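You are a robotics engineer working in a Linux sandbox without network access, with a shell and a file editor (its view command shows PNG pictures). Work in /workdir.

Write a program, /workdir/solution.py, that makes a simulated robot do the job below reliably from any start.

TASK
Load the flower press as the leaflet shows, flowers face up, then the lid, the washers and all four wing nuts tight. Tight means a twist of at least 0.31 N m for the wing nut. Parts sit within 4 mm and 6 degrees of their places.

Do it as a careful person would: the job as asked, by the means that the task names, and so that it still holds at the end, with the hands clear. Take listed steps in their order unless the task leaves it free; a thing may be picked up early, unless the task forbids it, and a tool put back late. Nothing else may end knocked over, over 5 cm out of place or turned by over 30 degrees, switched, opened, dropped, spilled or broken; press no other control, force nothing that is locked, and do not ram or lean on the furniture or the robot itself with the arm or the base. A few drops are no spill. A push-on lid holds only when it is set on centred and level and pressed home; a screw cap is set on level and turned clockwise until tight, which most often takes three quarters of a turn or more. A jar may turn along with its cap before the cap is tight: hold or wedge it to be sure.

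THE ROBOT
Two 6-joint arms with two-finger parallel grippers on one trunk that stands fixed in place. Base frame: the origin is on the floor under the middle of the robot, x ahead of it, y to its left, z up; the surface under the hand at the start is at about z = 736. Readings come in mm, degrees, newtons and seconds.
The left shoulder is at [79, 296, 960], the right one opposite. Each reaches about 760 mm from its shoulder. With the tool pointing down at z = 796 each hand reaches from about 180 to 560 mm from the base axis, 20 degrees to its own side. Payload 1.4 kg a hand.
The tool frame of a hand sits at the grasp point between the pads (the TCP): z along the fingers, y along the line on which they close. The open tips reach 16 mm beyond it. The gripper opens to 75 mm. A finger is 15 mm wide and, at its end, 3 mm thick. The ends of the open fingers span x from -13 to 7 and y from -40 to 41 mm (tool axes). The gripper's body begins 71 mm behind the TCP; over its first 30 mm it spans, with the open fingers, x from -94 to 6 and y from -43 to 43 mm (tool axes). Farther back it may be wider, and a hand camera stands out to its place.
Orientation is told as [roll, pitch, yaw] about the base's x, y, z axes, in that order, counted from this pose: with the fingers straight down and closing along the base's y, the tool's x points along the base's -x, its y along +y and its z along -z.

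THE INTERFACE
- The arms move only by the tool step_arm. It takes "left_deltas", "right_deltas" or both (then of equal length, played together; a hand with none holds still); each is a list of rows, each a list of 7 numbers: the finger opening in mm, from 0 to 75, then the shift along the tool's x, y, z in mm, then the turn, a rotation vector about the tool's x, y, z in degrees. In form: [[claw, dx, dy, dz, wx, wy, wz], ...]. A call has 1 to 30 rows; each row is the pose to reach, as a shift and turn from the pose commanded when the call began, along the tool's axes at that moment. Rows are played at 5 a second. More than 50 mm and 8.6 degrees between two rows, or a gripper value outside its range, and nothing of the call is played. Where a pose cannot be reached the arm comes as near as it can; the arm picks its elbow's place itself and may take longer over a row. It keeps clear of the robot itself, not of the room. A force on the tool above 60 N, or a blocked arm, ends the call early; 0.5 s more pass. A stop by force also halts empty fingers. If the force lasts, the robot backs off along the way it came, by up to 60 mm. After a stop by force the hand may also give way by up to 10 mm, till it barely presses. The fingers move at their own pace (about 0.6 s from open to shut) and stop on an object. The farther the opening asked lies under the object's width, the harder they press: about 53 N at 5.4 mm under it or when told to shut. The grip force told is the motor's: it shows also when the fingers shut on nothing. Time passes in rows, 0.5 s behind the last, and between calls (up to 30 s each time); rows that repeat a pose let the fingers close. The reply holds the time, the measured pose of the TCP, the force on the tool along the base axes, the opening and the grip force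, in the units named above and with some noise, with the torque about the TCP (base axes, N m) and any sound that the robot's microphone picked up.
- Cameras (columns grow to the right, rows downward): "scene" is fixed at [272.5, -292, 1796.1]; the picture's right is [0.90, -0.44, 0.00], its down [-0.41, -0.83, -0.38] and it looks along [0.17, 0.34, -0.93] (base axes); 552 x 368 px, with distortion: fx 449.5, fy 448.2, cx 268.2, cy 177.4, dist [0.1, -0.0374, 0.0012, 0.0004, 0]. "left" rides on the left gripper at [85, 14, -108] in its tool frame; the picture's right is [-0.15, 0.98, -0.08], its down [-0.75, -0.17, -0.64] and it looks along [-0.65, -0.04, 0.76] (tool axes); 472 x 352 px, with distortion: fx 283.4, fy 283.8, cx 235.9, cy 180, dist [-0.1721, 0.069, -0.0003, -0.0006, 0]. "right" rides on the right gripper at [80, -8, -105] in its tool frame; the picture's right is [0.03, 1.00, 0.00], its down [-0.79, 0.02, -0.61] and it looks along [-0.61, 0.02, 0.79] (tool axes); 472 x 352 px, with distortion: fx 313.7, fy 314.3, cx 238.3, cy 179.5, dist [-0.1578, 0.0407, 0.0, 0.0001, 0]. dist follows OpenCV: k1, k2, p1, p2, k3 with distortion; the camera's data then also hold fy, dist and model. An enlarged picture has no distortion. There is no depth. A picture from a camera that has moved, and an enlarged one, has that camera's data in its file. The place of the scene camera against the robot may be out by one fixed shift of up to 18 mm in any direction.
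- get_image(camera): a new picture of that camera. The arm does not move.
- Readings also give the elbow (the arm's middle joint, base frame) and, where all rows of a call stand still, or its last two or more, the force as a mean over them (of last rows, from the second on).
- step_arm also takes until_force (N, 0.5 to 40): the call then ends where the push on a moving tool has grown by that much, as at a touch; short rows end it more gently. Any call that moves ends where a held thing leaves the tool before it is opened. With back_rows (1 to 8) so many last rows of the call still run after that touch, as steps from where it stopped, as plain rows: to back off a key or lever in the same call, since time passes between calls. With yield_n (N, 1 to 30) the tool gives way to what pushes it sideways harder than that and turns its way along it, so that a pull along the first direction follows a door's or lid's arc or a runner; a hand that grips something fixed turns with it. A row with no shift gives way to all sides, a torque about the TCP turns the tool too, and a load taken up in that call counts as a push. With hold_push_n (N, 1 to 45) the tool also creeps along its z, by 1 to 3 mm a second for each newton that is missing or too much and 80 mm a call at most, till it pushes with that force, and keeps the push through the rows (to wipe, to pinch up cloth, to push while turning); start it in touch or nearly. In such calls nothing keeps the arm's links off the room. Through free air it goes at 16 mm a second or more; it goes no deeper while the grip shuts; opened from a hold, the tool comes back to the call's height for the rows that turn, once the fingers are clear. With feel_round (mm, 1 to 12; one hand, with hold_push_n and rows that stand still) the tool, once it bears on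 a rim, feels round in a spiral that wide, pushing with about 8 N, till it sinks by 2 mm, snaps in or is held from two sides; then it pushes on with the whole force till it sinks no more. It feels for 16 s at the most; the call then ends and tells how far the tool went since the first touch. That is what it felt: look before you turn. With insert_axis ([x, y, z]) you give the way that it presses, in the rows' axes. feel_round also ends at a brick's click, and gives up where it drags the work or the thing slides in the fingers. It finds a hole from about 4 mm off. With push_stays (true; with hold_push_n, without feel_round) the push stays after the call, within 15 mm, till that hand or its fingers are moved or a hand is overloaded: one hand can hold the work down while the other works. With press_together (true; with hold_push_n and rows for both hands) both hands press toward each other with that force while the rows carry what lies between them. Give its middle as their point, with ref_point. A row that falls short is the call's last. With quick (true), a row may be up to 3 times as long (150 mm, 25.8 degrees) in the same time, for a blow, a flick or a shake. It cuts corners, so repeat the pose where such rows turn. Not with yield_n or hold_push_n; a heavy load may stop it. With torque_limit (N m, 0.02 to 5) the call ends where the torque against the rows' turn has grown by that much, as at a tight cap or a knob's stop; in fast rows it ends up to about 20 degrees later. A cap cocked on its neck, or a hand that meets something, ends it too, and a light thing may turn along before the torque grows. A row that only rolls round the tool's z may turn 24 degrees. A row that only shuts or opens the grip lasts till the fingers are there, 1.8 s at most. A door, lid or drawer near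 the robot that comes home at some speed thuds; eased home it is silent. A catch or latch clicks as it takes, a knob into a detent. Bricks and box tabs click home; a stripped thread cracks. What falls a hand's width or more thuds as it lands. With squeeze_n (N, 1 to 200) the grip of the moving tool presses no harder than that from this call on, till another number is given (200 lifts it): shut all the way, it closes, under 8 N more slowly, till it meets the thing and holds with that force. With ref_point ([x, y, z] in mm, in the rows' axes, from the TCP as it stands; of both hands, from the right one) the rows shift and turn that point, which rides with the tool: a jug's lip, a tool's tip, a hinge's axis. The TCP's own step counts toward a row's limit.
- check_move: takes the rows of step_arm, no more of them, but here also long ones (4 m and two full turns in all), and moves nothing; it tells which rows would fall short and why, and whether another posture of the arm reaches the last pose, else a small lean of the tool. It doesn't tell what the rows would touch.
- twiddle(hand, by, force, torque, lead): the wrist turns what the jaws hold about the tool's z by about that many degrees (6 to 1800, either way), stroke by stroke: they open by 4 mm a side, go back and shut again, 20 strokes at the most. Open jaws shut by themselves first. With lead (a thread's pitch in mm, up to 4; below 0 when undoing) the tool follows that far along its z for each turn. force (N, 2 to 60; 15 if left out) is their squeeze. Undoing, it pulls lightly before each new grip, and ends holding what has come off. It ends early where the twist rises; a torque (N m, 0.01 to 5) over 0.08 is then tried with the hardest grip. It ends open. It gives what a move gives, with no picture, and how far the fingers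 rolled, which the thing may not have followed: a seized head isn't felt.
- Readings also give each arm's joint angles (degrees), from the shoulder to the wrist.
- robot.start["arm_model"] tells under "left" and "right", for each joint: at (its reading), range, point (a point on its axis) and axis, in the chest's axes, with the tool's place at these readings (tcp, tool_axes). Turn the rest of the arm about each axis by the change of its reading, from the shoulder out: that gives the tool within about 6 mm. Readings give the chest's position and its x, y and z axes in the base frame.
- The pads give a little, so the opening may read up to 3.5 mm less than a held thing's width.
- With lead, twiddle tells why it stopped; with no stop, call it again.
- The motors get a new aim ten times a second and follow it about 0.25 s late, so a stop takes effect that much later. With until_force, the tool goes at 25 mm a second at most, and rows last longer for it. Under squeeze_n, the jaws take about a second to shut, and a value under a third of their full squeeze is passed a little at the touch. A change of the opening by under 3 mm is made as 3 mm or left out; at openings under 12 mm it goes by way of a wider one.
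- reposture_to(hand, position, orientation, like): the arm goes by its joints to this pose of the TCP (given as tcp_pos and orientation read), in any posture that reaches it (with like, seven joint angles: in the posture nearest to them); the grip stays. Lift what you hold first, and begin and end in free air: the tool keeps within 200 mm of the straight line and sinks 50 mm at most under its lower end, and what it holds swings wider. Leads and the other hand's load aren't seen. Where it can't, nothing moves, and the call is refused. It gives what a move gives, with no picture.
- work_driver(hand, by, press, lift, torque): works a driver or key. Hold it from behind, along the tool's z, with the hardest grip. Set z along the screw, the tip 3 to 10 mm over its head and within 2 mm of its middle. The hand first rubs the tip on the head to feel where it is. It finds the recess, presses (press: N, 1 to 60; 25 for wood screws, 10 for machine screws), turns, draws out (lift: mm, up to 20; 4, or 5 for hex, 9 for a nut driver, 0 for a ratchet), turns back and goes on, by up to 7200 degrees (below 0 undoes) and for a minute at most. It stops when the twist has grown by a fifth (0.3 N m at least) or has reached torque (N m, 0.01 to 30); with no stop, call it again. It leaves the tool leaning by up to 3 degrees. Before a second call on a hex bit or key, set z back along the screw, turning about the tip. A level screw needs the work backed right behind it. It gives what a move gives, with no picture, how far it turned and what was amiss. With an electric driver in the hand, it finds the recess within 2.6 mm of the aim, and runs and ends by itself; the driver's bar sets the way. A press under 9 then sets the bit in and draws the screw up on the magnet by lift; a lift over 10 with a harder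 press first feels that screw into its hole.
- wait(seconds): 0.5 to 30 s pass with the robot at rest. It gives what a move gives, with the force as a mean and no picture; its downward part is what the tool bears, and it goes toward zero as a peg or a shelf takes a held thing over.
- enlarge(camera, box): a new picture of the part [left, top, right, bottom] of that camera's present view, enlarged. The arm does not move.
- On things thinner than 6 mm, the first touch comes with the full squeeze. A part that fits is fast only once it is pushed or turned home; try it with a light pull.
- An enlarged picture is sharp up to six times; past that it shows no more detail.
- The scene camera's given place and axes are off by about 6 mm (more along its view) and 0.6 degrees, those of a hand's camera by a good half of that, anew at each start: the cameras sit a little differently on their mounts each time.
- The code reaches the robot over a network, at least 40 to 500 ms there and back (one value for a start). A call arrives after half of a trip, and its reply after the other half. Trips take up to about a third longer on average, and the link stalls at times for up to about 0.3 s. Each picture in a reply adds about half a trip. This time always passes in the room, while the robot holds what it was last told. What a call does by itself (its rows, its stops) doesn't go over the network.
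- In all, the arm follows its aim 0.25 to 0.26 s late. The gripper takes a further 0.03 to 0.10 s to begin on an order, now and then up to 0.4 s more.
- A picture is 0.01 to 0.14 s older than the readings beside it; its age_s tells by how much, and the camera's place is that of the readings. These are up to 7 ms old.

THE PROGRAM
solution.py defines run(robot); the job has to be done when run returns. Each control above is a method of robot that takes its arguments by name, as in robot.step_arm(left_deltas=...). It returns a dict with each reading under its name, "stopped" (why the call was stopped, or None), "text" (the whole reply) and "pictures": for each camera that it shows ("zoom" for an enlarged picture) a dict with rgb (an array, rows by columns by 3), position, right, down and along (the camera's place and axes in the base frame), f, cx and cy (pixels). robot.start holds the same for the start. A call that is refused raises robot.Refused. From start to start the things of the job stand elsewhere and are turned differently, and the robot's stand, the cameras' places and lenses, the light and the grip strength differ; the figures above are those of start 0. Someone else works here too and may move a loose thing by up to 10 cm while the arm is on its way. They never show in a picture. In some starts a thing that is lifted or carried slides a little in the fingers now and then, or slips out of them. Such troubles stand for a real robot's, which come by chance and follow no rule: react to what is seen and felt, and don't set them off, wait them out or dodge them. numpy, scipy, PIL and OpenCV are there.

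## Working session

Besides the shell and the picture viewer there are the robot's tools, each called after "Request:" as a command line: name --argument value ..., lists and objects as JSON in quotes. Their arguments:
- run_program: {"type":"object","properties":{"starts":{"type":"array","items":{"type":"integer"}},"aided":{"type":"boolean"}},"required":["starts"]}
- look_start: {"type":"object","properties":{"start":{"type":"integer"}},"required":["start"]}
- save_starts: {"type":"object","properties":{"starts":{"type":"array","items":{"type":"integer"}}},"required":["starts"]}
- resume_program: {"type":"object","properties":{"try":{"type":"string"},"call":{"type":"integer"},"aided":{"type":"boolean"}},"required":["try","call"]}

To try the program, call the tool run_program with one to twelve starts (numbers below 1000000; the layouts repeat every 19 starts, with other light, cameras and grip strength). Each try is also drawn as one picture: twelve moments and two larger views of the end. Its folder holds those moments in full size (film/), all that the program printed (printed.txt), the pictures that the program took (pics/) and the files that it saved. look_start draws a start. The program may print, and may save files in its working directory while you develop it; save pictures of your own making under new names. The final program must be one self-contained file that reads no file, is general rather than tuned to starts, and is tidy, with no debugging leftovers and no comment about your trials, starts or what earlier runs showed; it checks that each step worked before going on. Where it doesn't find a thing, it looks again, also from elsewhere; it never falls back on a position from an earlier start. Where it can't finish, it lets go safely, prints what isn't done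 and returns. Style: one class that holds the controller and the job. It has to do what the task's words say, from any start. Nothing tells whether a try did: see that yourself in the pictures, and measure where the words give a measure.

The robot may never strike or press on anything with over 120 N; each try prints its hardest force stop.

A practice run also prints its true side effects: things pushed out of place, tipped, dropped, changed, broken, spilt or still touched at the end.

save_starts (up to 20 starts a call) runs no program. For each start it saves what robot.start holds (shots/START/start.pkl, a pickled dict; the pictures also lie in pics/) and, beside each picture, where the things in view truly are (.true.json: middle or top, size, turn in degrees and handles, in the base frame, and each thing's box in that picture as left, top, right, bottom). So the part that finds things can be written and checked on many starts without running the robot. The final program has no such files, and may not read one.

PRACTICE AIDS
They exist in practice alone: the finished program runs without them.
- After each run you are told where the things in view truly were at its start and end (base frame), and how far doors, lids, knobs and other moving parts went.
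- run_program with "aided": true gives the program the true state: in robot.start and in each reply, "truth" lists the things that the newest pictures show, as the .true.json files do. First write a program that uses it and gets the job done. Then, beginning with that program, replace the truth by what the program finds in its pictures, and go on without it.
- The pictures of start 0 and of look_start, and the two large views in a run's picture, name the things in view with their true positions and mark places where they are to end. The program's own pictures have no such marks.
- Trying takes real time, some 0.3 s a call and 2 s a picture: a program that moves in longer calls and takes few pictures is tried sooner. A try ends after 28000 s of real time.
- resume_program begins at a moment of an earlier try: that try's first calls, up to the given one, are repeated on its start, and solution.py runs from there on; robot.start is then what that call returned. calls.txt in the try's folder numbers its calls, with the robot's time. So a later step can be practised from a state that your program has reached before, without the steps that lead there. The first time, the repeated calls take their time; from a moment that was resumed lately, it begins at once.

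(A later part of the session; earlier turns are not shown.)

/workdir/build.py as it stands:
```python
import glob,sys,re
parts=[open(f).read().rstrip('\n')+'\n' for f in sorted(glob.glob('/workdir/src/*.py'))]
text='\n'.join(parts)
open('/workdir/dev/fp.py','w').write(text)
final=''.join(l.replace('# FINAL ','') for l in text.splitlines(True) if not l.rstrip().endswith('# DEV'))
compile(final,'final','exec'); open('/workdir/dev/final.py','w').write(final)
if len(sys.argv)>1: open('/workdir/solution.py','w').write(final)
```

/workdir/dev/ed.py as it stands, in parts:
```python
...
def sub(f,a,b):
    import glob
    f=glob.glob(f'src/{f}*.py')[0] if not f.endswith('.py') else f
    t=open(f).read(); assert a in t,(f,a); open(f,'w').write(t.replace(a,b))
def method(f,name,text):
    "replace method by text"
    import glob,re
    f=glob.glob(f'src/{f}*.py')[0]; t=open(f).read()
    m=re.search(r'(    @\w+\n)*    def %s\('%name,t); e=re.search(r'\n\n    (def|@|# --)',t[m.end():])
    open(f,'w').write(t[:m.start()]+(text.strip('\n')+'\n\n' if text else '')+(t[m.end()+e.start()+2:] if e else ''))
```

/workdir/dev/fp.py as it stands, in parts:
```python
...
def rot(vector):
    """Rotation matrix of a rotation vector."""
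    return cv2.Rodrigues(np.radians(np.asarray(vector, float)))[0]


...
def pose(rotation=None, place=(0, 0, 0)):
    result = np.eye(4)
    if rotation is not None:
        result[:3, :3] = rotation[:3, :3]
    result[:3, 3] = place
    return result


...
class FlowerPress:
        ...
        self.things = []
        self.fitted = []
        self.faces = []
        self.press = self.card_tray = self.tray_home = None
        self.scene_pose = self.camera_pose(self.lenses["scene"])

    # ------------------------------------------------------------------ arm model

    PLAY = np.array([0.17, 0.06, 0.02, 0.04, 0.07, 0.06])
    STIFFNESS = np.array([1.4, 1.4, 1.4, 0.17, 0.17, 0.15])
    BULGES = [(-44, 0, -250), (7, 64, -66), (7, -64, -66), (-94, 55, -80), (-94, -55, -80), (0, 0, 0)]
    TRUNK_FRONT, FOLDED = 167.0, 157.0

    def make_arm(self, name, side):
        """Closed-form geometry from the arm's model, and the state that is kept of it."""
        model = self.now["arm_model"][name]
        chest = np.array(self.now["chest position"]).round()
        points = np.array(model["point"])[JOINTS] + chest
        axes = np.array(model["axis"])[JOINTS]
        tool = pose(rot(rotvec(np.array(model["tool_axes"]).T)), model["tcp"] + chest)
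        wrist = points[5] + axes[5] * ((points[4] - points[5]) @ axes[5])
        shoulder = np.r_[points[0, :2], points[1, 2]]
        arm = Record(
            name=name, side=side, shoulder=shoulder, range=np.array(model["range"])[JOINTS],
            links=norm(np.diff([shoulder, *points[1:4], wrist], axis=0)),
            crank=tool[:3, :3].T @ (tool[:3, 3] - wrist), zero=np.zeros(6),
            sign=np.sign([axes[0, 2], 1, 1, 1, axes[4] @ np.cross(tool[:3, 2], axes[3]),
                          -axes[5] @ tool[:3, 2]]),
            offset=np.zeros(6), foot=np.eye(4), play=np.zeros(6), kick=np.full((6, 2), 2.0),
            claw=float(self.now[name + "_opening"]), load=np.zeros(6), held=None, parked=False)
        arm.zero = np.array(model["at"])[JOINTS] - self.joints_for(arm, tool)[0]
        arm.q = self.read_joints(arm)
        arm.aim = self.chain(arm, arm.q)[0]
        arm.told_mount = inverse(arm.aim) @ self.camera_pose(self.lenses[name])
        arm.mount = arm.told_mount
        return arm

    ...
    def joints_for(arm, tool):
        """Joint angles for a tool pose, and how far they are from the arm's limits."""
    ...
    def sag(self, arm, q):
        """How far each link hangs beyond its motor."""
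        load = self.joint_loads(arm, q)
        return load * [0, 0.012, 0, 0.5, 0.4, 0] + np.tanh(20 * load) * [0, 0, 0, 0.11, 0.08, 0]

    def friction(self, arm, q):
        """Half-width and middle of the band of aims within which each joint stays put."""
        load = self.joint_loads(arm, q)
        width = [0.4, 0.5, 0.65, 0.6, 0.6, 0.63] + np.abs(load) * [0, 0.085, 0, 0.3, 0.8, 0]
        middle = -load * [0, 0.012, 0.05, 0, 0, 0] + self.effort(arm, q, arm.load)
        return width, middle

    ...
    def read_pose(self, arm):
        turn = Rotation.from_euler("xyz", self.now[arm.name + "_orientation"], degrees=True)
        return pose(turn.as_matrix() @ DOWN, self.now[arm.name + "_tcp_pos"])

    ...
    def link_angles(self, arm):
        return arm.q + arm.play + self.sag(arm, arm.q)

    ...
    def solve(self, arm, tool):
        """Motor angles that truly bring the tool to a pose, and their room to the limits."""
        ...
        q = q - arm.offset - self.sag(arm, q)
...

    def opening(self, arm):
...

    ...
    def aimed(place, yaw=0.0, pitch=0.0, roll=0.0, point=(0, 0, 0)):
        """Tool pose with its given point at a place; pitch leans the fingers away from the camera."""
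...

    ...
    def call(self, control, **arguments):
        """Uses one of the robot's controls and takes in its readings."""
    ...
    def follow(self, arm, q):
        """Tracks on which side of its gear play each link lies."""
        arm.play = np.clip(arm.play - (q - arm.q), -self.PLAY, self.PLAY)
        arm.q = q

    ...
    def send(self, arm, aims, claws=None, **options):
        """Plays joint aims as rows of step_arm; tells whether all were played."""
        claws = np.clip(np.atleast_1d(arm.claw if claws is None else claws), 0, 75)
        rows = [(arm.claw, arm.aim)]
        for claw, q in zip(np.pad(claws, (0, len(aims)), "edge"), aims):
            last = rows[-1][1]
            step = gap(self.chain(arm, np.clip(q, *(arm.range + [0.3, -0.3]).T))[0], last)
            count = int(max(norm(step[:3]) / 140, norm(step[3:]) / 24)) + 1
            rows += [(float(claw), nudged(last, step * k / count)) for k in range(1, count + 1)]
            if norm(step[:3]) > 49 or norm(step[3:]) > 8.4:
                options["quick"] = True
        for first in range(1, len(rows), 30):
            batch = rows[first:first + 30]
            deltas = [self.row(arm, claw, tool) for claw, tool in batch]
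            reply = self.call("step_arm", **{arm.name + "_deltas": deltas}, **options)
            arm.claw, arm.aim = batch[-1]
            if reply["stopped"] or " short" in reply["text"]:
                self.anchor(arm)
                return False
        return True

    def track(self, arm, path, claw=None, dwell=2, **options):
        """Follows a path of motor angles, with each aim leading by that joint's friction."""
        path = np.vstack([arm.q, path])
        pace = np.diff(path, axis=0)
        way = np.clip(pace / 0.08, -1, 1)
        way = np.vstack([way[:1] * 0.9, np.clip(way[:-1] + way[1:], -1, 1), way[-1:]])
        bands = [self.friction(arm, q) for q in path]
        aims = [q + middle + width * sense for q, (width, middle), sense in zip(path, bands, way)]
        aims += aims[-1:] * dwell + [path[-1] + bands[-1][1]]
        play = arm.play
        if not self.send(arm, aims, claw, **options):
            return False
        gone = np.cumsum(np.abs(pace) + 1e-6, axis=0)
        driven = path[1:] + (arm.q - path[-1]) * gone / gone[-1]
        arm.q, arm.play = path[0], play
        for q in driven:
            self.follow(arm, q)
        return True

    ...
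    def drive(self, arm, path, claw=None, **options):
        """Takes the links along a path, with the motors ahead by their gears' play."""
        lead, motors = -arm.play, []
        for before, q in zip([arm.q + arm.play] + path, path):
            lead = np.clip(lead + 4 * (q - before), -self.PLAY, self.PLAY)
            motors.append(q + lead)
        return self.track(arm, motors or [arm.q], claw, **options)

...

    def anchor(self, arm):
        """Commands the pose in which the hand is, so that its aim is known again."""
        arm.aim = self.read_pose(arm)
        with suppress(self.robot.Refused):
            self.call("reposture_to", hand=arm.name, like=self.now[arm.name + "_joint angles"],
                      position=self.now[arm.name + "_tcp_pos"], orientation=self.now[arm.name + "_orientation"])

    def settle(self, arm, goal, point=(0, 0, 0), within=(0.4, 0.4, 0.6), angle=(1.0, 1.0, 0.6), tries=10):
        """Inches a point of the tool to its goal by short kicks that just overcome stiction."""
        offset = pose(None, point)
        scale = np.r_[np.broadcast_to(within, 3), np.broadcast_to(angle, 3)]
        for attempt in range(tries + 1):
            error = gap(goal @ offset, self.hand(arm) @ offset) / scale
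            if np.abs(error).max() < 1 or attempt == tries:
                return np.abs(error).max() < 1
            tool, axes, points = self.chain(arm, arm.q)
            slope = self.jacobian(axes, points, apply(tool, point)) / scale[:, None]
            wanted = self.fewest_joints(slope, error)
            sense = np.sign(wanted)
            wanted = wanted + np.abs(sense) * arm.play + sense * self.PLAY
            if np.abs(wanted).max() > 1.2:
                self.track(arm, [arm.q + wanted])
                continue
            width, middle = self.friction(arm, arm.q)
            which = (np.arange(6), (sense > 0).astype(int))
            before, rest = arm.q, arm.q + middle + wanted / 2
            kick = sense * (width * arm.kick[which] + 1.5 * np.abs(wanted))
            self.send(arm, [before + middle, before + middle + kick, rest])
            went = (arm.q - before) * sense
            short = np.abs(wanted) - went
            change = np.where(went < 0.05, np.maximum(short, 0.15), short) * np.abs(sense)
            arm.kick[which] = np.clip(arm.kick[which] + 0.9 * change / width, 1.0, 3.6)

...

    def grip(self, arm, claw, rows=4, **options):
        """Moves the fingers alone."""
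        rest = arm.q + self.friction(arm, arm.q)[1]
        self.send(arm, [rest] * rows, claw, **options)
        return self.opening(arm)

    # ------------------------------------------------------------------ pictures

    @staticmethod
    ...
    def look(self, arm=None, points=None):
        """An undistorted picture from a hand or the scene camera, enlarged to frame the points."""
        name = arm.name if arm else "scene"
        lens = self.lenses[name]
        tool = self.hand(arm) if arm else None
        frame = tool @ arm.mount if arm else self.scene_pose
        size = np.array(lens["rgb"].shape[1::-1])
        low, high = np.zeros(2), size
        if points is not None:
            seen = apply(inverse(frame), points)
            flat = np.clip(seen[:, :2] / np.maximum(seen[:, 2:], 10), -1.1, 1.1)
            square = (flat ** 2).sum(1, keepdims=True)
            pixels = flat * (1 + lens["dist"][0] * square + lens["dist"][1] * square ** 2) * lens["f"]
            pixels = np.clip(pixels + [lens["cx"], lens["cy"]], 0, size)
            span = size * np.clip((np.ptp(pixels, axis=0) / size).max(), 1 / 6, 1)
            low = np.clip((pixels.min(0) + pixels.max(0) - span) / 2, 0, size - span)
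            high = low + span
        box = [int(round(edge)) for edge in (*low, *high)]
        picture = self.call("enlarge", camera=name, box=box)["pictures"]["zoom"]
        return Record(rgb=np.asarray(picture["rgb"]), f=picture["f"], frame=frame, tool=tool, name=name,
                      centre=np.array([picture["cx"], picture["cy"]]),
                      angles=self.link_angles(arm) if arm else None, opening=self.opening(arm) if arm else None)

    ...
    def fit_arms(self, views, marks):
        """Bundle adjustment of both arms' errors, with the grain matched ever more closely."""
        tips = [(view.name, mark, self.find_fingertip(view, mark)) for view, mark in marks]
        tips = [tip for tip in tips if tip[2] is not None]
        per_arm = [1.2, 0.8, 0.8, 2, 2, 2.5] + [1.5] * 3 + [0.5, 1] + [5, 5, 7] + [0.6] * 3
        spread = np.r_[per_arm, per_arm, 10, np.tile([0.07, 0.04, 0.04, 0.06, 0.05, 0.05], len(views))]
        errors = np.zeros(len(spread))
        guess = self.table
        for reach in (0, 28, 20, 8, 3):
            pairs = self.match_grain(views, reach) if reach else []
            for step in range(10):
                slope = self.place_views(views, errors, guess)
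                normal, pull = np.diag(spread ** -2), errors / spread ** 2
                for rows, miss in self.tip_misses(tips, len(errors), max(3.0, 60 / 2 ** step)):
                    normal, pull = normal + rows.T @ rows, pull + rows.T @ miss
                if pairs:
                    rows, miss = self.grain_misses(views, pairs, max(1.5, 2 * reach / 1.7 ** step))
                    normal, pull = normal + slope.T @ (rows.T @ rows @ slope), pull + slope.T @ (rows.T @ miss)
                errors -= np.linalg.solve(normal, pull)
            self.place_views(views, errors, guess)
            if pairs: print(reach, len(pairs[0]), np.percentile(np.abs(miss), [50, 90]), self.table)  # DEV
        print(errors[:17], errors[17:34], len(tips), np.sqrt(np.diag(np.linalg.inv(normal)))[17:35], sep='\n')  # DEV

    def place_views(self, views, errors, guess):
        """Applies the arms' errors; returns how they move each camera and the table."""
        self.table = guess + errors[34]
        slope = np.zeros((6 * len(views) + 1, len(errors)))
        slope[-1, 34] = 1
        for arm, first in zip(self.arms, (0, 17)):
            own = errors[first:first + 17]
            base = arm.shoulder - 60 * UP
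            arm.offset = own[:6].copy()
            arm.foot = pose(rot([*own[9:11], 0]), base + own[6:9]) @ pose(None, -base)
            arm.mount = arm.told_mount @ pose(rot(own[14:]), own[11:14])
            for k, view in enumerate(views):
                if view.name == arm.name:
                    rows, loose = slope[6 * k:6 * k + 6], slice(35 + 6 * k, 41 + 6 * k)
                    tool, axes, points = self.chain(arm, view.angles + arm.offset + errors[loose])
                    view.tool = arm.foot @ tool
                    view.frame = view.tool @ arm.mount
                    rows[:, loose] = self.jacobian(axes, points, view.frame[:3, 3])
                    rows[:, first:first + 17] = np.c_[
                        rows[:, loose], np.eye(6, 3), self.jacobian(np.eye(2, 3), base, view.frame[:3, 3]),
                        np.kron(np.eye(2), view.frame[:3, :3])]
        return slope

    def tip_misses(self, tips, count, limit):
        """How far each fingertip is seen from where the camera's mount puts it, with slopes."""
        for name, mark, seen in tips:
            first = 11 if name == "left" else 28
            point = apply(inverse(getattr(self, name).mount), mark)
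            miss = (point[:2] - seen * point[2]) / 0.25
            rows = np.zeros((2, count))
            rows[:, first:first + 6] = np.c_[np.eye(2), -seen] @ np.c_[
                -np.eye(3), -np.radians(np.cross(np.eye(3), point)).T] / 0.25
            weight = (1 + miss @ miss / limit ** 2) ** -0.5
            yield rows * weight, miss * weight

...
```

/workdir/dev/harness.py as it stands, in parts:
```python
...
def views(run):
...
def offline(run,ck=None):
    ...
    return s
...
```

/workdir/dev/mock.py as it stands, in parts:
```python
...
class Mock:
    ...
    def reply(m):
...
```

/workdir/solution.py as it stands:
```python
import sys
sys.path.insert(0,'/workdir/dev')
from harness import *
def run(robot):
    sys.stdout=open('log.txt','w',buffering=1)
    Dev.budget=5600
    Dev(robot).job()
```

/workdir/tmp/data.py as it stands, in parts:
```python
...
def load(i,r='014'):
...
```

```bash
cd /workdir && cp -r src src_029 && cat dev/ed.py && python3 - <<'E'
import sys; sys.path.insert(0,'/workdir/dev')
from ed import *
# gear play per arm: flank in -1..1, play calibrated
sub('10','''offset=np.zeros(6), foot=np.eye(4), play=np.zeros(6), kick=np.full((6, 2), 2.0),''','''offset=np.zeros(6), foot=np.eye(4), play=self.PLAY, flank=np.zeros(6), kick=np.full((6, 2), 2.0),''')
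sub('10','return arm.q + arm.play + self.sag(arm, arm.q)','return arm.q + arm.flank * arm.play + self.sag(arm, arm.q)')
sub('20','arm.play = np.clip(arm.play - (q - arm.q), -self.PLAY, self.PLAY)','arm.flank = np.clip(arm.flank - (q - arm.q) / arm.play, -1, 1)')
sub('20','''        play = arm.play
''','''        flank = arm.flank
''')
sub('20','arm.q, arm.play = path[0], play','arm.q, arm.flank = path[0], flank')
sub('20','''        lead, motors = -arm.play, []
        for before, q in zip([arm.q + arm.play] + path, path):
            lead = np.clip(lead + 4 * (q - before), -self.PLAY, self.PLAY)''','''        lead, motors = -arm.flank * arm.play, []
        for before, q in zip([arm.q - lead] + path, path):
            lead = np.clip(lead + 4 * (q - before), -arm.play, arm.play)''')
sub('20','wanted = wanted + np.abs(sense) * arm.play + sense * self.PLAY','wanted = wanted + (np.abs(sense) * arm.flank + sense) * arm.play')
sub('30','''        return Record(rgb=np.asarray(picture["rgb"]), f=picture["f"], frame=frame, tool=tool, name=name,
                      centre=np.array([picture["cx"], picture["cy"]]),
                      angles=self.link_angles(arm) if arm else None, opening=self.opening(arm) if arm else None)''','''        view = Record(rgb=np.asarray(picture["rgb"]), f=picture["f"], centre=np.array([picture["cx"], picture["cy"]]),
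                      frame=frame, tool=tool, name=name)
        if arm:
            view.angles, view.flank, view.opening = self.link_angles(arm), arm.flank, self.opening(arm)
        return view''')
sub('40','''+ [5, 5, 7] + [0.6] * 3
''','''+ [5, 5, 7] + [0.6] * 3 + list(self.PLAY * 0 + 0.1)
''')
sub('40','''        print(errors[:17], errors[17:34], len(tips), np.sqrt(np.diag(np.linalg.inv(normal)))[17:35], sep='\\n')  # DEV''','''        print(errors[:23], errors[23:46], len(tips), np.sqrt(np.diag(np.linalg.inv(normal)))[23:47], sep='\\n')  # DEV
        self.dbg = errors  # DEV''')
sub('40','guess + errors[34]','guess + errors[46]')
sub('40','slope[-1, 34] = 1','slope[-1, 46] = 1')
sub('40','''(0, 17)):
            own = errors[first:first + 17]''','''(0, 23)):
            own = errors[first:first + 23]''')
sub('40','''pose(rot(own[14:]), own[11:14])
''','''pose(rot(own[14:17]), own[11:14])
            arm.play = np.maximum(self.PLAY + own[17:], 0.01)
''')
sub('40','slice(35 + 6 * k, 41 + 6 * k)','slice(47 + 6 * k, 53 + 6 * k)')
sub('40','view.angles + arm.offset + errors[loose])','view.angles + own[:6] + own[17:] * view.flank + errors[loose])')
sub('40','rows[:, first:first + 17]','rows[:, first:first + 23]')
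sub('40','np.kron(np.eye(2), view.frame[:3, :3])]','np.kron(np.eye(2), view.frame[:3, :3]), rows[:, loose] * view.flank]')
sub('40','first = 11 if name == "left" else 28','first = 11 if name == "left" else 34')
E
python3 build.py; cat > tmp/c2.py <<'E'
import sys,io,contextlib; sys.path.insert(0,'/workdir/dev')
from harness import *
for run in sys.argv[1:]:
    s=offline(run); V=views(run); vs=[];marks=[]
    s.table=742.0; s.table_tone={}
    for arm in s.arms:
        L=[v for n,v in V.items() if n<92 and v.name==arm.name]; i=0; last=s.solve(arm,s.aimed([250,arm.side*430,960]))[0]
        for k in range(18):
            v=L[i]; i+=1; v.flank=-np.clip((v.angles-last)/0.3,-1,1); last=v.angles; vs.append(v)
            if k in(6,8,11):
                for side in(-1,1): marks.append((L[i],(s.FINGER_MARK+[0,L[i].opening/2,0])*[1,side,1])); i+=1
    with contextlib.redirect_stdout(io.StringIO()): s.fit_arms(vs,marks)
    e=s.dbg; print(run,s.PLAY+e[17:23],s.PLAY+e[40:46],e[47:].reshape(-1,6).std(0)*10,flush=True)
E
(python3 tmp/c2.py 029_start{10,11,12,13} > tmp/o1.txt 2>&1 & python3 tmp/c2.py 029_start{14,15,16,17,18} > tmp/o2.txt 2>&1; wait); cat tmp/o1.txt tmp/o2.txt
```

```text
import os; os.chdir('/workdir')
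def sub(f,a,b):
    import glob
    f=glob.glob(f'src/{f}*.py')[0] if not f.endswith('.py') else f
    t=open(f).read(); assert a in t,(f,a); open(f,'w').write(t.replace(a,b))
def method(f,name,text):
    "replace method by text"
    import glob,re
    f=glob.glob(f'src/{f}*.py')[0]; t=open(f).read()
    m=re.search(r'(    @\w+\n)*    def %s\('%name,t); e=re.search(r'\n\n    (def|@|# --)',t[m.end():])
    open(f,'w').write(t[:m.start()]+(text.strip('\n')+'\n\n' if text else '')+(t[m.end()+e.start()+2:] if e else ''))
029_start10 [ 0.1   0.05  0.03 -0.03  0.06  0.  ] [ 0.09  0.01  0.01 -0.01  0.07  0.04] [0.68 0.21 0.18 0.32 0.34 0.22]
029_start11 [ 0.06 -0.    0.02  0.01  0.03  0.06] [ 0.08  0.01  0.02 -0.01  0.04  0.05] [0.71 0.24 0.18 0.49 0.33 0.29]
029_start12 [ 0.02  0.    0.   -0.01  0.02  0.01] [ 0.01 -0.01  0.01  0.01  0.03  0.03] [0.73 0.27 0.17 0.47 0.31 0.26]
029_start13 [0.03 0.03 0.03 0.01 0.02 0.02] [ 0.04 -0.01  0.01  0.01  0.06  0.02] [0.77 0.17 0.14 0.33 0.28 0.27]
029_start14 [0.03 0.02 0.03 0.01 0.02 0.01] [ 0.02  0.    0.02 -0.    0.03  0.04] [0.72 0.22 0.16 0.36 0.37 0.2 ]
029_start15 [0.04 0.02 0.03 0.   0.04 0.04] [ 0.02 -0.01  0.03  0.01  0.04  0.04] [0.87 0.21 0.18 0.4  0.32 0.33]
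029_start16 [0.08 0.01 0.03 0.01 0.02 0.03] [0.1  0.01 0.02 0.01 0.05 0.04] [0.61 0.27 0.17 0.41 0.33 0.33]
029_start17 [ 0.06 -0.    0.02  0.01  0.04  0.04] [ 0.09 -0.    0.01  0.01  0.04  0.03] [0.76 0.25 0.17 0.39 0.28 0.24]
029_start18 [-0.01  0.02  0.03  0.02  0.01  0.06] [ 0.06  0.    0.02 -0.01  0.    0.04] [0.72 0.12 0.15 0.31 0.31 0.24]
```

```bash
cd /workdir && cat >> tmp/c2.py <<'E'
    pickle.dump((e,[(v.angles,v.flank) for v in vs]),open(f'tmp/c2_{run}.pkl','wb'))
E
sed -i 's/np.tile(\[0.07, 0.04/np.tile([0.2, 0.04/' dev/fp.py; (python3 tmp/c2.py 029_start{10,12,13} > tmp/o1.txt 2>&1 & python3 tmp/c2.py 029_start{14,15,16} > tmp/o2.txt 2>&1; wait); cat tmp/o1.txt tmp/o2.txt; python3 - <<'E'
import pickle,numpy as np
np.set_printoptions(precision=2,suppress=True,linewidth=220)
for r in(10,12,13,14,15,16):
    e,L=pickle.load(open(f'/workdir/tmp/c2_029_start{r}.pkl','rb'))
    res=e[47:].reshape(-1,6)[:,0]
    if r==10:
        for h in(0,18): print('q0 ',' '.join('%4d'%a[0] for a,f in L[h:h+18])); print('fl ',' '.join('%4.1f'%f[0] for a,f in L[h:h+18]))
    for h,k in((0,17),(18,40)): print(r,'',' '.join('%4d'%(100*(x+(0.17+e[k])*f[0])) for x,(a,f) in zip(res[h:h+18],L[h:h+18])))
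E
```

```text
029_start10 [ 0.11  0.05  0.03 -0.02  0.07  0.01] [ 0.1   0.01  0.01 -0.01  0.07  0.04] [0.83 0.21 0.18 0.32 0.3  0.19]
029_start12 [ 0.05  0.   -0.   -0.01  0.03  0.01] [ 0.04 -0.01  0.01  0.01  0.03  0.02] [0.9  0.27 0.17 0.47 0.3  0.22]
029_start13 [0.06 0.03 0.03 0.01 0.02 0.02] [ 0.06 -0.02 -0.    0.01  0.06  0.02] [0.95 0.18 0.14 0.33 0.24 0.2 ]
029_start14 [0.06 0.02 0.03 0.01 0.04 0.02] [ 0.04  0.    0.02 -0.    0.04  0.05] [0.93 0.22 0.16 0.36 0.34 0.19]
029_start15 [ 0.07  0.02  0.03 -0.    0.04  0.05] [ 0.05 -0.01  0.03  0.01  0.04  0.05] [1.01 0.22 0.18 0.41 0.31 0.3 ]
029_start16 [0.1  0.01 0.03 0.01 0.03 0.04] [0.11 0.01 0.02 0.01 0.05 0.04] [0.7  0.27 0.17 0.42 0.32 0.31]
q0     0   18   35   43   57   57   41   60   32   33   18   -2   -6  -23    7   -2    5   21
fl  -1.0 -1.0 -1.0 -1.0 -1.0 -0.4  1.0 -1.0  1.0 -1.0  1.0  1.0  1.0  1.0 -1.0  1.0 -1.0 -1.0
q0     0   18   35   43   57   57   41   60   32   32   18   -2   -6  -22    7   -2    5   21
fl  -1.0 -1.0 -1.0 -1.0 -1.0 -0.5  1.0 -1.0  1.0 -1.0  1.0  1.0  1.0  1.0 -1.0  1.0 -1.0 -1.0
10   -15  -10   -1   -6   -4  -19   -2   -8   12  -13    9   19    2   15   -3   14  -20   -8
10   -13  -15   -5   -2    6   -7  -12    2   17  -11   14   15   -5   14  -18   16  -17   -6
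12   -10    0   -2   -2    2    8   -8    4    5   -5   -7   14   -5    6  -11    0   -7   10
12   -13   -1    6    6    2  -22  -18   10    9    0    5   -2   11    2  -11   -3    2    2
13    -4    6    0  -12   10    2  -12    5    6   -6    0   15   -5   -1  -20   12   -2  -10
13   -16   -4    1   -2   12    0  -15   12    7  -13    9    4    6   15   -9   -1  -14   -3
14    -9   -4   -6   -5   11   13  -15   10    8  -14   -9    5    6    6  -17    9  -11   12
14    -9    7   -1    1    7    2  -16    3    7  -12    2    0    2    0  -15    6    4   -3
15   -16  -15    0    5   13    1  -15    6    8  -13   -5   14   12    1  -13    5   -6  -10
15   -17    8    5    0   11   -8  -18    4    1   -6    2   -1    3   12  -15   12    2   -9
16   -14  -14   -4   -6   -2   -1  -11    0   15  -13   11   11    3    7  -13   17  -10   -7
16   -17   -9  -20   -2    3   -9    8   -4   15  -14   17    6    2   16   -6    1   -4  -11
```

```bash
cd /workdir && cp src_029/*.py src/
python3 - <<'E'
import sys; sys.path.insert(0,'/workdir/dev')
from ed import *
sub('10','[0.17, 0.06, 0.02, 0.04, 0.07, 0.06]','[0.09, 0.03, 0.02, 0.02, 0.05, 0.04]')
sub('10','[0, 0.012, 0.05, 0, 0, 0]','[0, 0.012, 0.015, 0, 0, 0]')
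sub('40','np.tile([0.07, 0.04','np.tile([0.1, 0.04')
sub('20','''                self.anchor(arm)
                return False
        return True
''','''                self.recover(self.arms if reply["stopped"] else [arm])
                return False
        return True
''')
method('20','anchor','''
    def anchor(self, arm):
        """Commands the pose in which the hand is, so that its aim is known exactly."""
        here = self.read_pose(arm)
        with suppress(self.robot.Refused):
            self.call("reposture_to", hand=arm.name, like=self.now[arm.name + "_joint angles"],
                      position=self.now[arm.name + "_tcp_pos"], orientation=self.now[arm.name + "_orientation"])
            arm.aim = here

    def recover(self, arms):
        """After a call that ended early, these arms are aimed at where they are."""
        for arm in arms:
            arm.aim = self.read_pose(arm)
        for arm in arms:
            self.anchor(arm)
''')
method('20','grip','''
    def grip(self, arm, claw, rows=4, **options):
        """Moves the fingers alone."""
        width, middle = self.friction(arm, arm.q)
        rest = np.clip(self.joints_for(arm, arm.aim)[0], *(arm.q + middle + np.outer((-0.5, 0.5), width)))
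        self.send(arm, [rest] * rows, claw, **options)
        return self.opening(arm)
''')
E
python3 build.py; python3 tmp/a7.py | cut -c1-200; grep -h reposture -B1 runs/029_start14/calls.txt | head -20; grep -h '^  \[' runs/029_start*/log.txt | sed 's/^  \[[0-9]* /[/; s/[0-9.]\+/N/g' | cut -c1-200 | sort | uniq -c | sort -rn | head
```

```text
_start0  0.0/ 0.7 z 0.4 p 0.0 t0 | 0.0/-1.1 z-0.5 p-0.1 t0 |-0.8/ 0.1 z 0.4 p 0.1 t0 | 0.0/-0.2 z-0.7 p 0.1 t0
_start1  0.6/ 0.5 z-0.1 p-0.1 t0 |-0.2/-0.9 z-0.7 p-0.1 t0 | 0.0/-0.3 z 0.1 p-0.0 t0 | 0.0/ 0.2 z 0.7 p-0.8 t0 | 0.2/ 0.5 z 0.7 p-0.2 t0
_start2 -0.2/ 0.0 z-0.0 p 0.1 t0 |-0.6/-0.2 z-0.5 p-0.8 t0 | 0.0/ 0.1 z-0.2 p 0.1 t0 | 1.4/ 0.5 z-0.6 p-0.8 t0 |-0.6/-0.8 z 0.5 p 0.3 t0
_start3 -0.6/ 0.0 z 0.3 p 0.7 t0 | 0.0/-0.1 z-0.3 p 0.1 t0 | 0.0/-0.2 z-0.1 p-0.3 t0 |-5.6/ 2.1 z 0.3 p-0.6 t2 | 0.0/ 0.7 z 2.0 p 1.4 t2
_start4  0.6/-0.5 z-0.0 p-0.1 t0 | 0.6/-0.6 z-0.5 p-0.1 t0 | 0.6/-0.2 z-0.4 p 0.1 t0 |-1.1/-0.8 z-0.6 p 0.1 t0 | 0.0/ 0.8 z 0.3 p-0.2 t0
_start5 -0.6/-0.3 z 0.1 p 0.0 t0 |-0.6/ 0.1 z-0.4 p 0.0 t0 | 0.0/-0.4 z-0.0 p 0.2 t0 | 0.0/ 0.8 z-0.5 p 0.0 t0 | 0.0/-0.1 z 0.5 p 0.2 t0
_start6 -0.6/-0.0 z-0.1 p-0.1 t0 | 1.4/ 0.8 z-0.3 p 0.1 t0 | 0.8/ 0.4 z-0.0 p-0.4 t0 | 0.0/-0.5 z-0.3 p-0.0 t0 | 0.0/ 0.5 z 0.7 p-0.1 t0
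_start8 -1.6/-1.2 z 0.1 p 0.2 t0 |-1.6/-0.9 z-0.5 p-0.1 t0 | 0.8/ 0.7 z 0.1 p 0.2 t0 | 1.4/ 1.4 z-0.2 p 0.9 t0 | 0.6/ 0.8 z 0.5 p 0.0 t0
_start0  0.0/ 0.2 z 0.5 p 0.2 t0 |-0.8/-1.4 z-0.5 p-0.2 t0 |-0.8/ 0.7 z 0.6 p 0.3 t0 | 0.0/ 0.2 z-0.7 p 0.2 t0 | 0.0/ 0.9 z 0.1 p-0.1 t0
start10  0.0/ 0.1 z-0.1 p-0.3 t0 | 0.8/ 0.3 z-0.1 p 0.2 t0 | 0.6/ 0.6 z 0.0 p-0.1 t0 | 0.8/-0.1 z-0.5 p 0.1 t0 | 0.8/ 0.1 z 0.4 p-0.2 t0
start11  0.3/ 0.0 z 0.1 p 0.3 t0 | 0.0/-0.1 z-0.1 p-0.2 t0 | 0.0/-0.8 z-0.2 p-0.1 t0 | 1.4/ 0.3 z-0.6 p-0.5 t0 | 0.0/-0.3 z 0.2 p 0.1 t0
start12  0.6/ 0.6 z-0.2 p-0.2 t0 |-0.6/-2.4 z-0.9 p-0.1 t0 | 0.6/ 0.4 z-0.5 p 0.4 t0 |-0.8/-1.3 z-0.2 p 0.2 t0 |-0.8/-0.9 z 0.3 p 0.1 t0
start13  0.0/-0.2 z 0.1 p 0.1 t0 | 1.0/ 0.2 z-0.2 p 0.1 t0 |-0.6/-0.1 z-0.3 p-0.3 t0 | 3.6/ 2.6 z 0.7 p-2.2 t2 | 0.8/ 0.7 z 2.0 p-1.9 t2
start14  0.0/ 0.0 z 0.2 p 0.5 t0 | 0.8/ 0.0 z-0.2 p-0.4 t0 | 0.1/ 0.1 z-0.4 p-0.2 t0 | 0.8/ 0.8 z-0.4 p-0.4 t0 | 0.0/ 0.4 z 0.3 p-0.1 t0
start15  0.0/ 0.3 z 0.3 p-0.0 t0 |-0.6/ 0.1 z 0.1 p 0.1 t0
start16  0.5/-0.2 z-0.1 p 0.1 t0 | 0.5/-0.0 z-0.6 p 0.2 t0 | 0.0/-0.3 z-0.4 p-0.1 t0 |-0.5/-1.0 z 1.0 p 0.0 t0 | 0.0/-0.2 z 0.2 p 0.0 t0
start17 
start18 -0.5/-0.6 z-0.0 p 0.2 t0 |-1.4/ 0.1 z-0.9 p 0.1 t0 |-0.9/-1.0 z-0.7 p 0.1 t0 | 0.0/-0.7 z 0.2 p 0.5 t0 | 0.0/-0.9 z 0.2 p-0.0 t0
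_start7 -0.8/-0.3 z 0.4 p 0.3 t0 |-1.5/-0.4 z-0.4 p-0.3 t0 |-0.8/-0.6 z 0.0 p 0.2 t0 | 0.0/-0.0 z-0.9 p-0.7 t0 |-0.1/-0.1 z 0.1 p 0.3 t0
_start9  0.3/-0.0 z 0.0 p 0.0 t0 |-0.6/-0.4 z-0.6 p 0.1 t0 | 0.0/-0.1 z-0.2 p 0.3 t0 | 1.4/ 0.6 z-0.5 p-0.6 t0 |-0.8/-0.5 z 0.4 p-0.1 t0
1 0.8 s reposture_to
2 2.7 s step_arm
3 3.5 s reposture_to
--
217 357.1 s step_arm
218 358.0 s reposture_to
--
237 390.8 s step_arm
238 391.6 s reposture_to
--
259 426.9 s step_arm
260 427.7 s reposture_to
    141 [step_arm] ["right hand out of reach, approached as far as the arm can: row N (row N: the arm would meet the robot's body; short by N mm and N degrees)"]
      4 [step_arm] ['stopped in row N (right hand): the held thing left the tool; the commanded pose is now the measured one']
      4 [step_arm] ["left hand out of reach, approached as far as the arm can: row N (row N: the arm would meet the robot's body; short by N mm and N degrees)"]
```

```bash
cd /workdir && awk '/^CK/{n++} n==9' runs/028_start3/log.txt | cut -c1-170 | tail -24; for r in runs/02[89]_start*; do awk '/^CK/{n++} n==9 && /gate/{l=$0} END{print substr(l,1,60)}' $r/log.txt; done; grep -c "right hand out" runs/029_start*/log.txt
```

```text
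   bring 61.8 True [-0.21  0.41 -0.14  0.13  0.16 -0.05] 673
   held 0.93 1 [-0.04 -0.01 -0.28 -0.36 -0.78  0.07] 47.2
  gate -7.6 -9.0 [-0.48 -0.83 20.78 -0.56  0.8  -0.04] [-0.8   0.9   0.8  -0.02  0.   -0.01] 676
   bring 46.2 True [-0.05 -0.13  0.71  0.06 -0.52 -0.03] 682
   held 0.87 1 [ 1.53 -0.02 -0.2   0.1  -0.28  0.14] 47.2
   off [-1.09 -2.22  0.77  0.24 -0.75  0.16]
   bring 46.2 True [ 0.27 -0.29  0.15 -0.32  0.19 -0.06] 691
   held 0.90 1 [-1.65 -0.02  0.38 -0.05  0.24 -0.07] 47.2
   off [ 0.78  1.49 -0.31 -0.49  0.36 -0.29]
   bring 46.2 True [-0.01 -0.37 -0.35 -0.41 -0.09 -0.  ] 700
   held 0.85 1 [ 0.96  0.01 -0.18  0.06 -0.35  0.09] 47.2
   off [-0.88 -2.17 -0.28 -0.15 -0.33  0.07]
   bring 46.2 True [ 0.03  0.35 -0.24  0.16 -0.26  0.02] 705
   held 0.91 1 [-0.92 -0.    0.14 -0.1   0.32 -0.11] 47.2
   off [ 2.43  3.04 -0.04 -0.04 -0.    0.18]
   bring 46.2 True [ 0.38  0.37 -0.06 -0.14 -0.09 -0.1 ] 711
   held 0.87 1 [ 0.88 -0.01 -0.11  0.04 -0.23  0.05] 47.2
   off [-2.54 -2.67 -0.22  0.02 -0.25 -0.5 ]
   bring 45.9 True [ 0.47  0.37 -0.48  0.05 -0.21  0.09] 715
   bring 45.9 True [ 0.47  0.37 -0.48  0.05 -0.21  0.09] 715
   held 0.92 1 [-0.88  0.    0.06 -0.01  0.21  0.01] 47.2
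  gate 2.3 1.7 [-5.22  0.7   4.99  0.13 -0.05 -0.64] [-1.3   1.1  -1.    0.   -0.01 -0.02] 718
   support 0.78
  sits True [  0.69   2.05   0.32   1.67   1.39 179.54]
  gate 1.6 1.6 [ 0.09  0.11  4.28  0.47 -0.06  0.21] [-1.   
  gate 1.8 1.8 [ 0.35  0.1   4.39 -0.1   0.17  0.06] [-0.1  
  gate 2.0 1.5 [-0.19 -0.07  4.42  0.21  0.47 -0.08] [-0.7  
  gate 2.3 1.7 [-5.22  0.7   4.99  0.13 -0.05 -0.64] [-1.3  
  gate 1.7 1.5 [ 0.6   0.21  4.23  0.48  0.27 -0.09] [-1.2  
  gate 2.6 1.7 [-0.53 -0.08  4.98  0.15  0.31  0.01] [-1.2  
  gate 2.5 1.7 [-0.39 -0.35  5.02  0.55  0.09  0.04] [-3.6  
  gate 2.4 1.6 [ 0.34  0.23  4.85  0.17  0.34 -0.02] [ 1.7  
  gate 1.8 1.6 [ 0.37 -0.1   4.17  0.8  -0.22  0.2 ] [-1.9  
  gate 2.4 1.6 [-0.07  0.31  5.01  0.47  0.09 -0.1 ] [ 0.1  
  gate 2.0 1.7 [-0.14  0.11  4.65 -0.03 -0.07  0.17] [-0.3  
  gate 1.4 1.5 [-0.39  0.01  3.76 -0.54  0.33  0.1 ] [-0.6  
  gate 2.5 1.8 [ 4.36 -0.37  5.01  0.41 -0.02  0.46] [-1.9  
  gate 3.1 1.6 [ 0.15  0.86  5.44 -0.26  0.44 -0.13] [-2.8  

  gate 2.2 1.7 [-1.34  0.14  4.74  0.71  0.03 -0.02] [-1.8  

  gate 2.6 1.7 [-0.33 -0.43  5.19  0.21 -0.14 -0.1 ] [ 1.2  
  gate 2.3 1.5 [-0.38 -0.27  4.74 -0.2   0.43  0.06] [ 1.1  
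  gate 2.5 1.7 [-0.43 -0.    4.77 -0.17  0.43 -0.29] [ 1.9  
runs/029_start0/log.txt:0
runs/029_start10/log.txt:0
runs/029_start11/log.txt:0
runs/029_start12/log.txt:0
runs/029_start13/log.txt:0
runs/029_start14/log.txt:2
runs/029_start15/log.txt:0
runs/029_start16/log.txt:138
runs/029_start17/log.txt:0
runs/029_start18/log.txt:0
runs/029_start7/log.txt:0
runs/029_start9/log.txt:1
```

```bash
cd /workdir && for r in runs/02[89]_start*; do echo -n "${r#runs/} m=$(grep ^measure $r/log.txt | tail -1 | awk '{print $NF}') :"; grep '^   stud' $r/log.txt | awk '{printf " %.1f",$NF}' | cut -c1-200; done; python3 tmp/ev.py 'CK lid' 'NEVER' 40 029_start13
```

```text
028_start0 m=0.22] :028_start1 m=1.64] : 1.9 1.9 1.7 1.6 2.0 1.6 2.2 1.8 1.7 1.6 1.5 1.6 0.8 1.6 1.1 0.8 0.5 1.5 0.7 1.2 3.0 1.4 1.9 1.8 1.8 1.9 2.0 1.5 0.8 1.3 0.9 0.9 0.9 0.9 0.9
028_start2 m=-0.56] : -0.2 -0.2 0.1 -0.5 -1.3 -0.5 -0.4 -0.7 -1.1 -0.2 -0.5 -0.3 -0.1 -0.5 -0.7 -0.9 -0.9 -1.5 -0.7 -0.6 -1.0 -0.7
028_start3 m=0.52] : 3.0 2.9 2.7 2.8 2.7 4.1 1.1 0.5 1.2 0.7 2.4 3.0 3.0 3.1 3.2 3.2 3.5 2.9 2.3 2.1 2.6 0.8 0.3 0.4 2.9 3.3 2.7 3.4 3.3 1.4 0.6 0.3 1.0 2.8 2.9 2.9 3.2 2.7 2.7 2.8
028_start4 m=-0.57] : 0.0 -0.4 -0.5 -0.2 -0.0 -0.6 0.3 -0.1 -0.2 -0.2 -0.2 -0.1 -0.1 0.2 -0.0 -0.6 -0.6 -1.2 -0.4 -0.1 0.0 -0.1 -0.7 -1.2 -0.5 -0.5 -0.7 -0.6 -0.2
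028_start5 m=0.05] : 0.6 0.6 0.9 0.6 -0.3 0.7 0.7 0.5 0.5 0.5 0.5 0.3 0.3 0.3 0.4 0.6 0.5 0.2 0.1 -0.1 0.6 0.9 1.0 0.7 0.9 0.2 0.1 -0.3
028_start6 m=-0.25] : 0.3 -0.1 0.0 0.7 0.6 0.1 0.7 -0.0 1.0 0.6 0.6 0.5 2.0 1.2 1.0 1.0 0.7 0.6 0.7 0.5 -0.3 0.3 0.5 0.9 1.3 0.7 0.4 0.0 0.5
028_start8 m=-0.25] : 0.1 -0.8 -0.0 0.0 -0.2 -0.9 0.3 0.6 0.3 0.3 0.3 0.1 -0.1 -0.1 0.2 -0.4 -0.9 -0.9 -0.1 0.1 0.2 0.1 -0.3 -0.2 -0.3 -0.6 -0.3 -0.7 -0.8
029_start0 m=0.34] : -0.5 -0.2 -0.5 0.6 -0.3 0.5 0.3 0.2 0.3 0.5 0.7 0.8 -0.1 -0.0 -0.1 -0.2 -0.1 -0.2 -0.6 0.3 0.4 0.5 0.3 -0.4 0.0 0.0 0.1 0.5 -0.4 -0.5 -0.5 -0.4
029_start10 m=0.23] : 0.6 0.2 0.7 1.1 0.2 0.5 -0.1 0.5 0.1 0.4 0.8 0.2 0.5 -0.2 0.4 0.3 0.2 -0.0 0.2 0.2 0.4 0.4 0.3 0.7 0.2 0.0 0.1 0.0 -0.0 0.1 0.1 -0.1 -0.1 0.1
029_start11 m=-0.07] : -0.2 -1.3 -0.6 0.2 0.0 0.4 0.0 -0.0 0.1 -0.1 0.1 -0.0 -0.0 -0.1 -0.2 -0.3 -0.3 -0.7 -0.6 -1.2 -0.6 -0.6 -0.6 -0.6 -0.8 -0.3 -0.6 -0.4 -1.3 -0.8 -0.9 -0.1 -0.1 -0.4 -0.3
029_start12 m=0.15] : 0.3 -0.3 0.4 -0.6 -0.2 0.0 1.6 2.1 0.9 0.8 0.2 0.1 0.1 0.8 0.4 0.3 0.3 0.2 0.1 -0.1 -0.3 0.0 0.1 0.0 -0.2 0.1 -0.5 -0.7 0.3 -0.7 0.1 0.2 -0.6 0.0 -0.6 -0.4 -0.3 -0.3
029_start13 m=-0.65] : -0.1 0.2 -0.2 -0.2 -0.4 0.2 3.4 2.7 2.6 1.6 1.8 0.1 -0.6 -0.6 -0.7 -1.0 -0.3 3.4 4.0 4.8
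029_start14 m=0.13] : 0.9 0.4 1.6 1.3 1.6 0.8 0.1 0.8 2.0 0.9 0.5 0.3 0.6
029_start15 m=1.64] :029_start16 m=-0.28] : 0.1 -0.8 -1.0 -1.0 -0.3 0.5 -0.8 0.0 -0.2 -0.6 -0.2 0.1 0.1 0.4 0.3 0.2 0.2 -0.1 -0.5 -0.4 0.4 -0.1 0.4 -0.5 -0.1 -0.4 -0.6 -0.5
029_start17 m=0.23] :029_start18 m=-0.16] : 0.1 -0.5 -0.5 -0.6 -0.3 -0.6 0.2 0.1 -0.1 -0.1 0.2 0.1 -0.1 -0.1 -0.0 0.2 0.3 -0.0 -0.1 -0.1 -0.3 -0.2 -0.1 -0.2 -0.6 0.0 0.1 -0.1 -0.1 -0.1 0.1 0.1 -0.4
029_start7 m=-1.08] : -0.2 -0.4 -0.5 -0.5 -0.8 -1.0 -1.1 -0.8 -0.6 -0.8 -0.5 -0.3
029_start9 m=] : 1.1 0.3 0.3 1.1 0.7 0.1 0.6 1.1 0.8 0.9 0.9 0.6 -0.2 0.8 0.6 0.6 0.1 0.0 0.0 -0.2 1.6 1.3 1.2 0.9 0.9 0.1 0.1 0.7 0.9 0.9 0.7 0.8 0.9
== 029_start13 8
 s.70/.68 s.71/.73 s.72/.70 s.70/.77
 wash 486,-252,754 r(0,0,-4.5),285,0,0,0 c1.4 s.51/.89.. GRIP15.0 g-9.2 sup0.84 SITST CK washer 945
 wash 489,-190,754 r(0,0,-4.5),75,0,0,0 c1.1 s.56/.86.. GRIP14.7 g-7.1 sup0.86 SITST CK washer 987
 wash 492,-132,754 r(0,0,-4.5),90,0,0,0 c1.4 s.55/.85.. GRIP15.6 g0.6 g-7.5 sup0.89 SITST CK washer 1044
 wash 495,-76,754 r(0,0,-4.5),105,0,0,0 c1.3 s.54/.84.. GRIP15.4 g-5.4 sup0.42 SITSF sup0.40 SITSF sup0.60 SITST s.33/.45 s.28/.44 s.21/.70 s.18/.66 s.15/.32 s.12/.29 s.30/.39 s.16/.43 s.14/.38 s.14/.58 s.13/.36 s.13/.28 s.36/.43 
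 wash 321,35,795 l(0,0,-0.4),255,0,0,0 c6.7 s.25/.65 s.22/.65 s.19/.78 s.20/.75 s.19/.00 s.19/.00 s.19/.75 s.18/.00 s.17/.77 s.20/.76
 wash 324,30,795 l(0,0,-0.4),270,0,0,0 c6.7 s.21/.65 s.18/.84.. GRIP0.0 s.20/.81
 wash 322,34,795 r(0,0,-0.4),90,0,0,0 c6.8 s.16/.72 s.16/.00 s.15/.74 s.15/.00 s.14/.67 s.22/.57 s.21/.00 s.18/.71 s.18/.00 s.19/.00 s.19/.55 s.18/.42 s.17/.34 s.17/.30 s.16/.15 s.31/.38 s.19/.24 s.17/.34 s.16/.33 s.19/.36 s.12/.3
```

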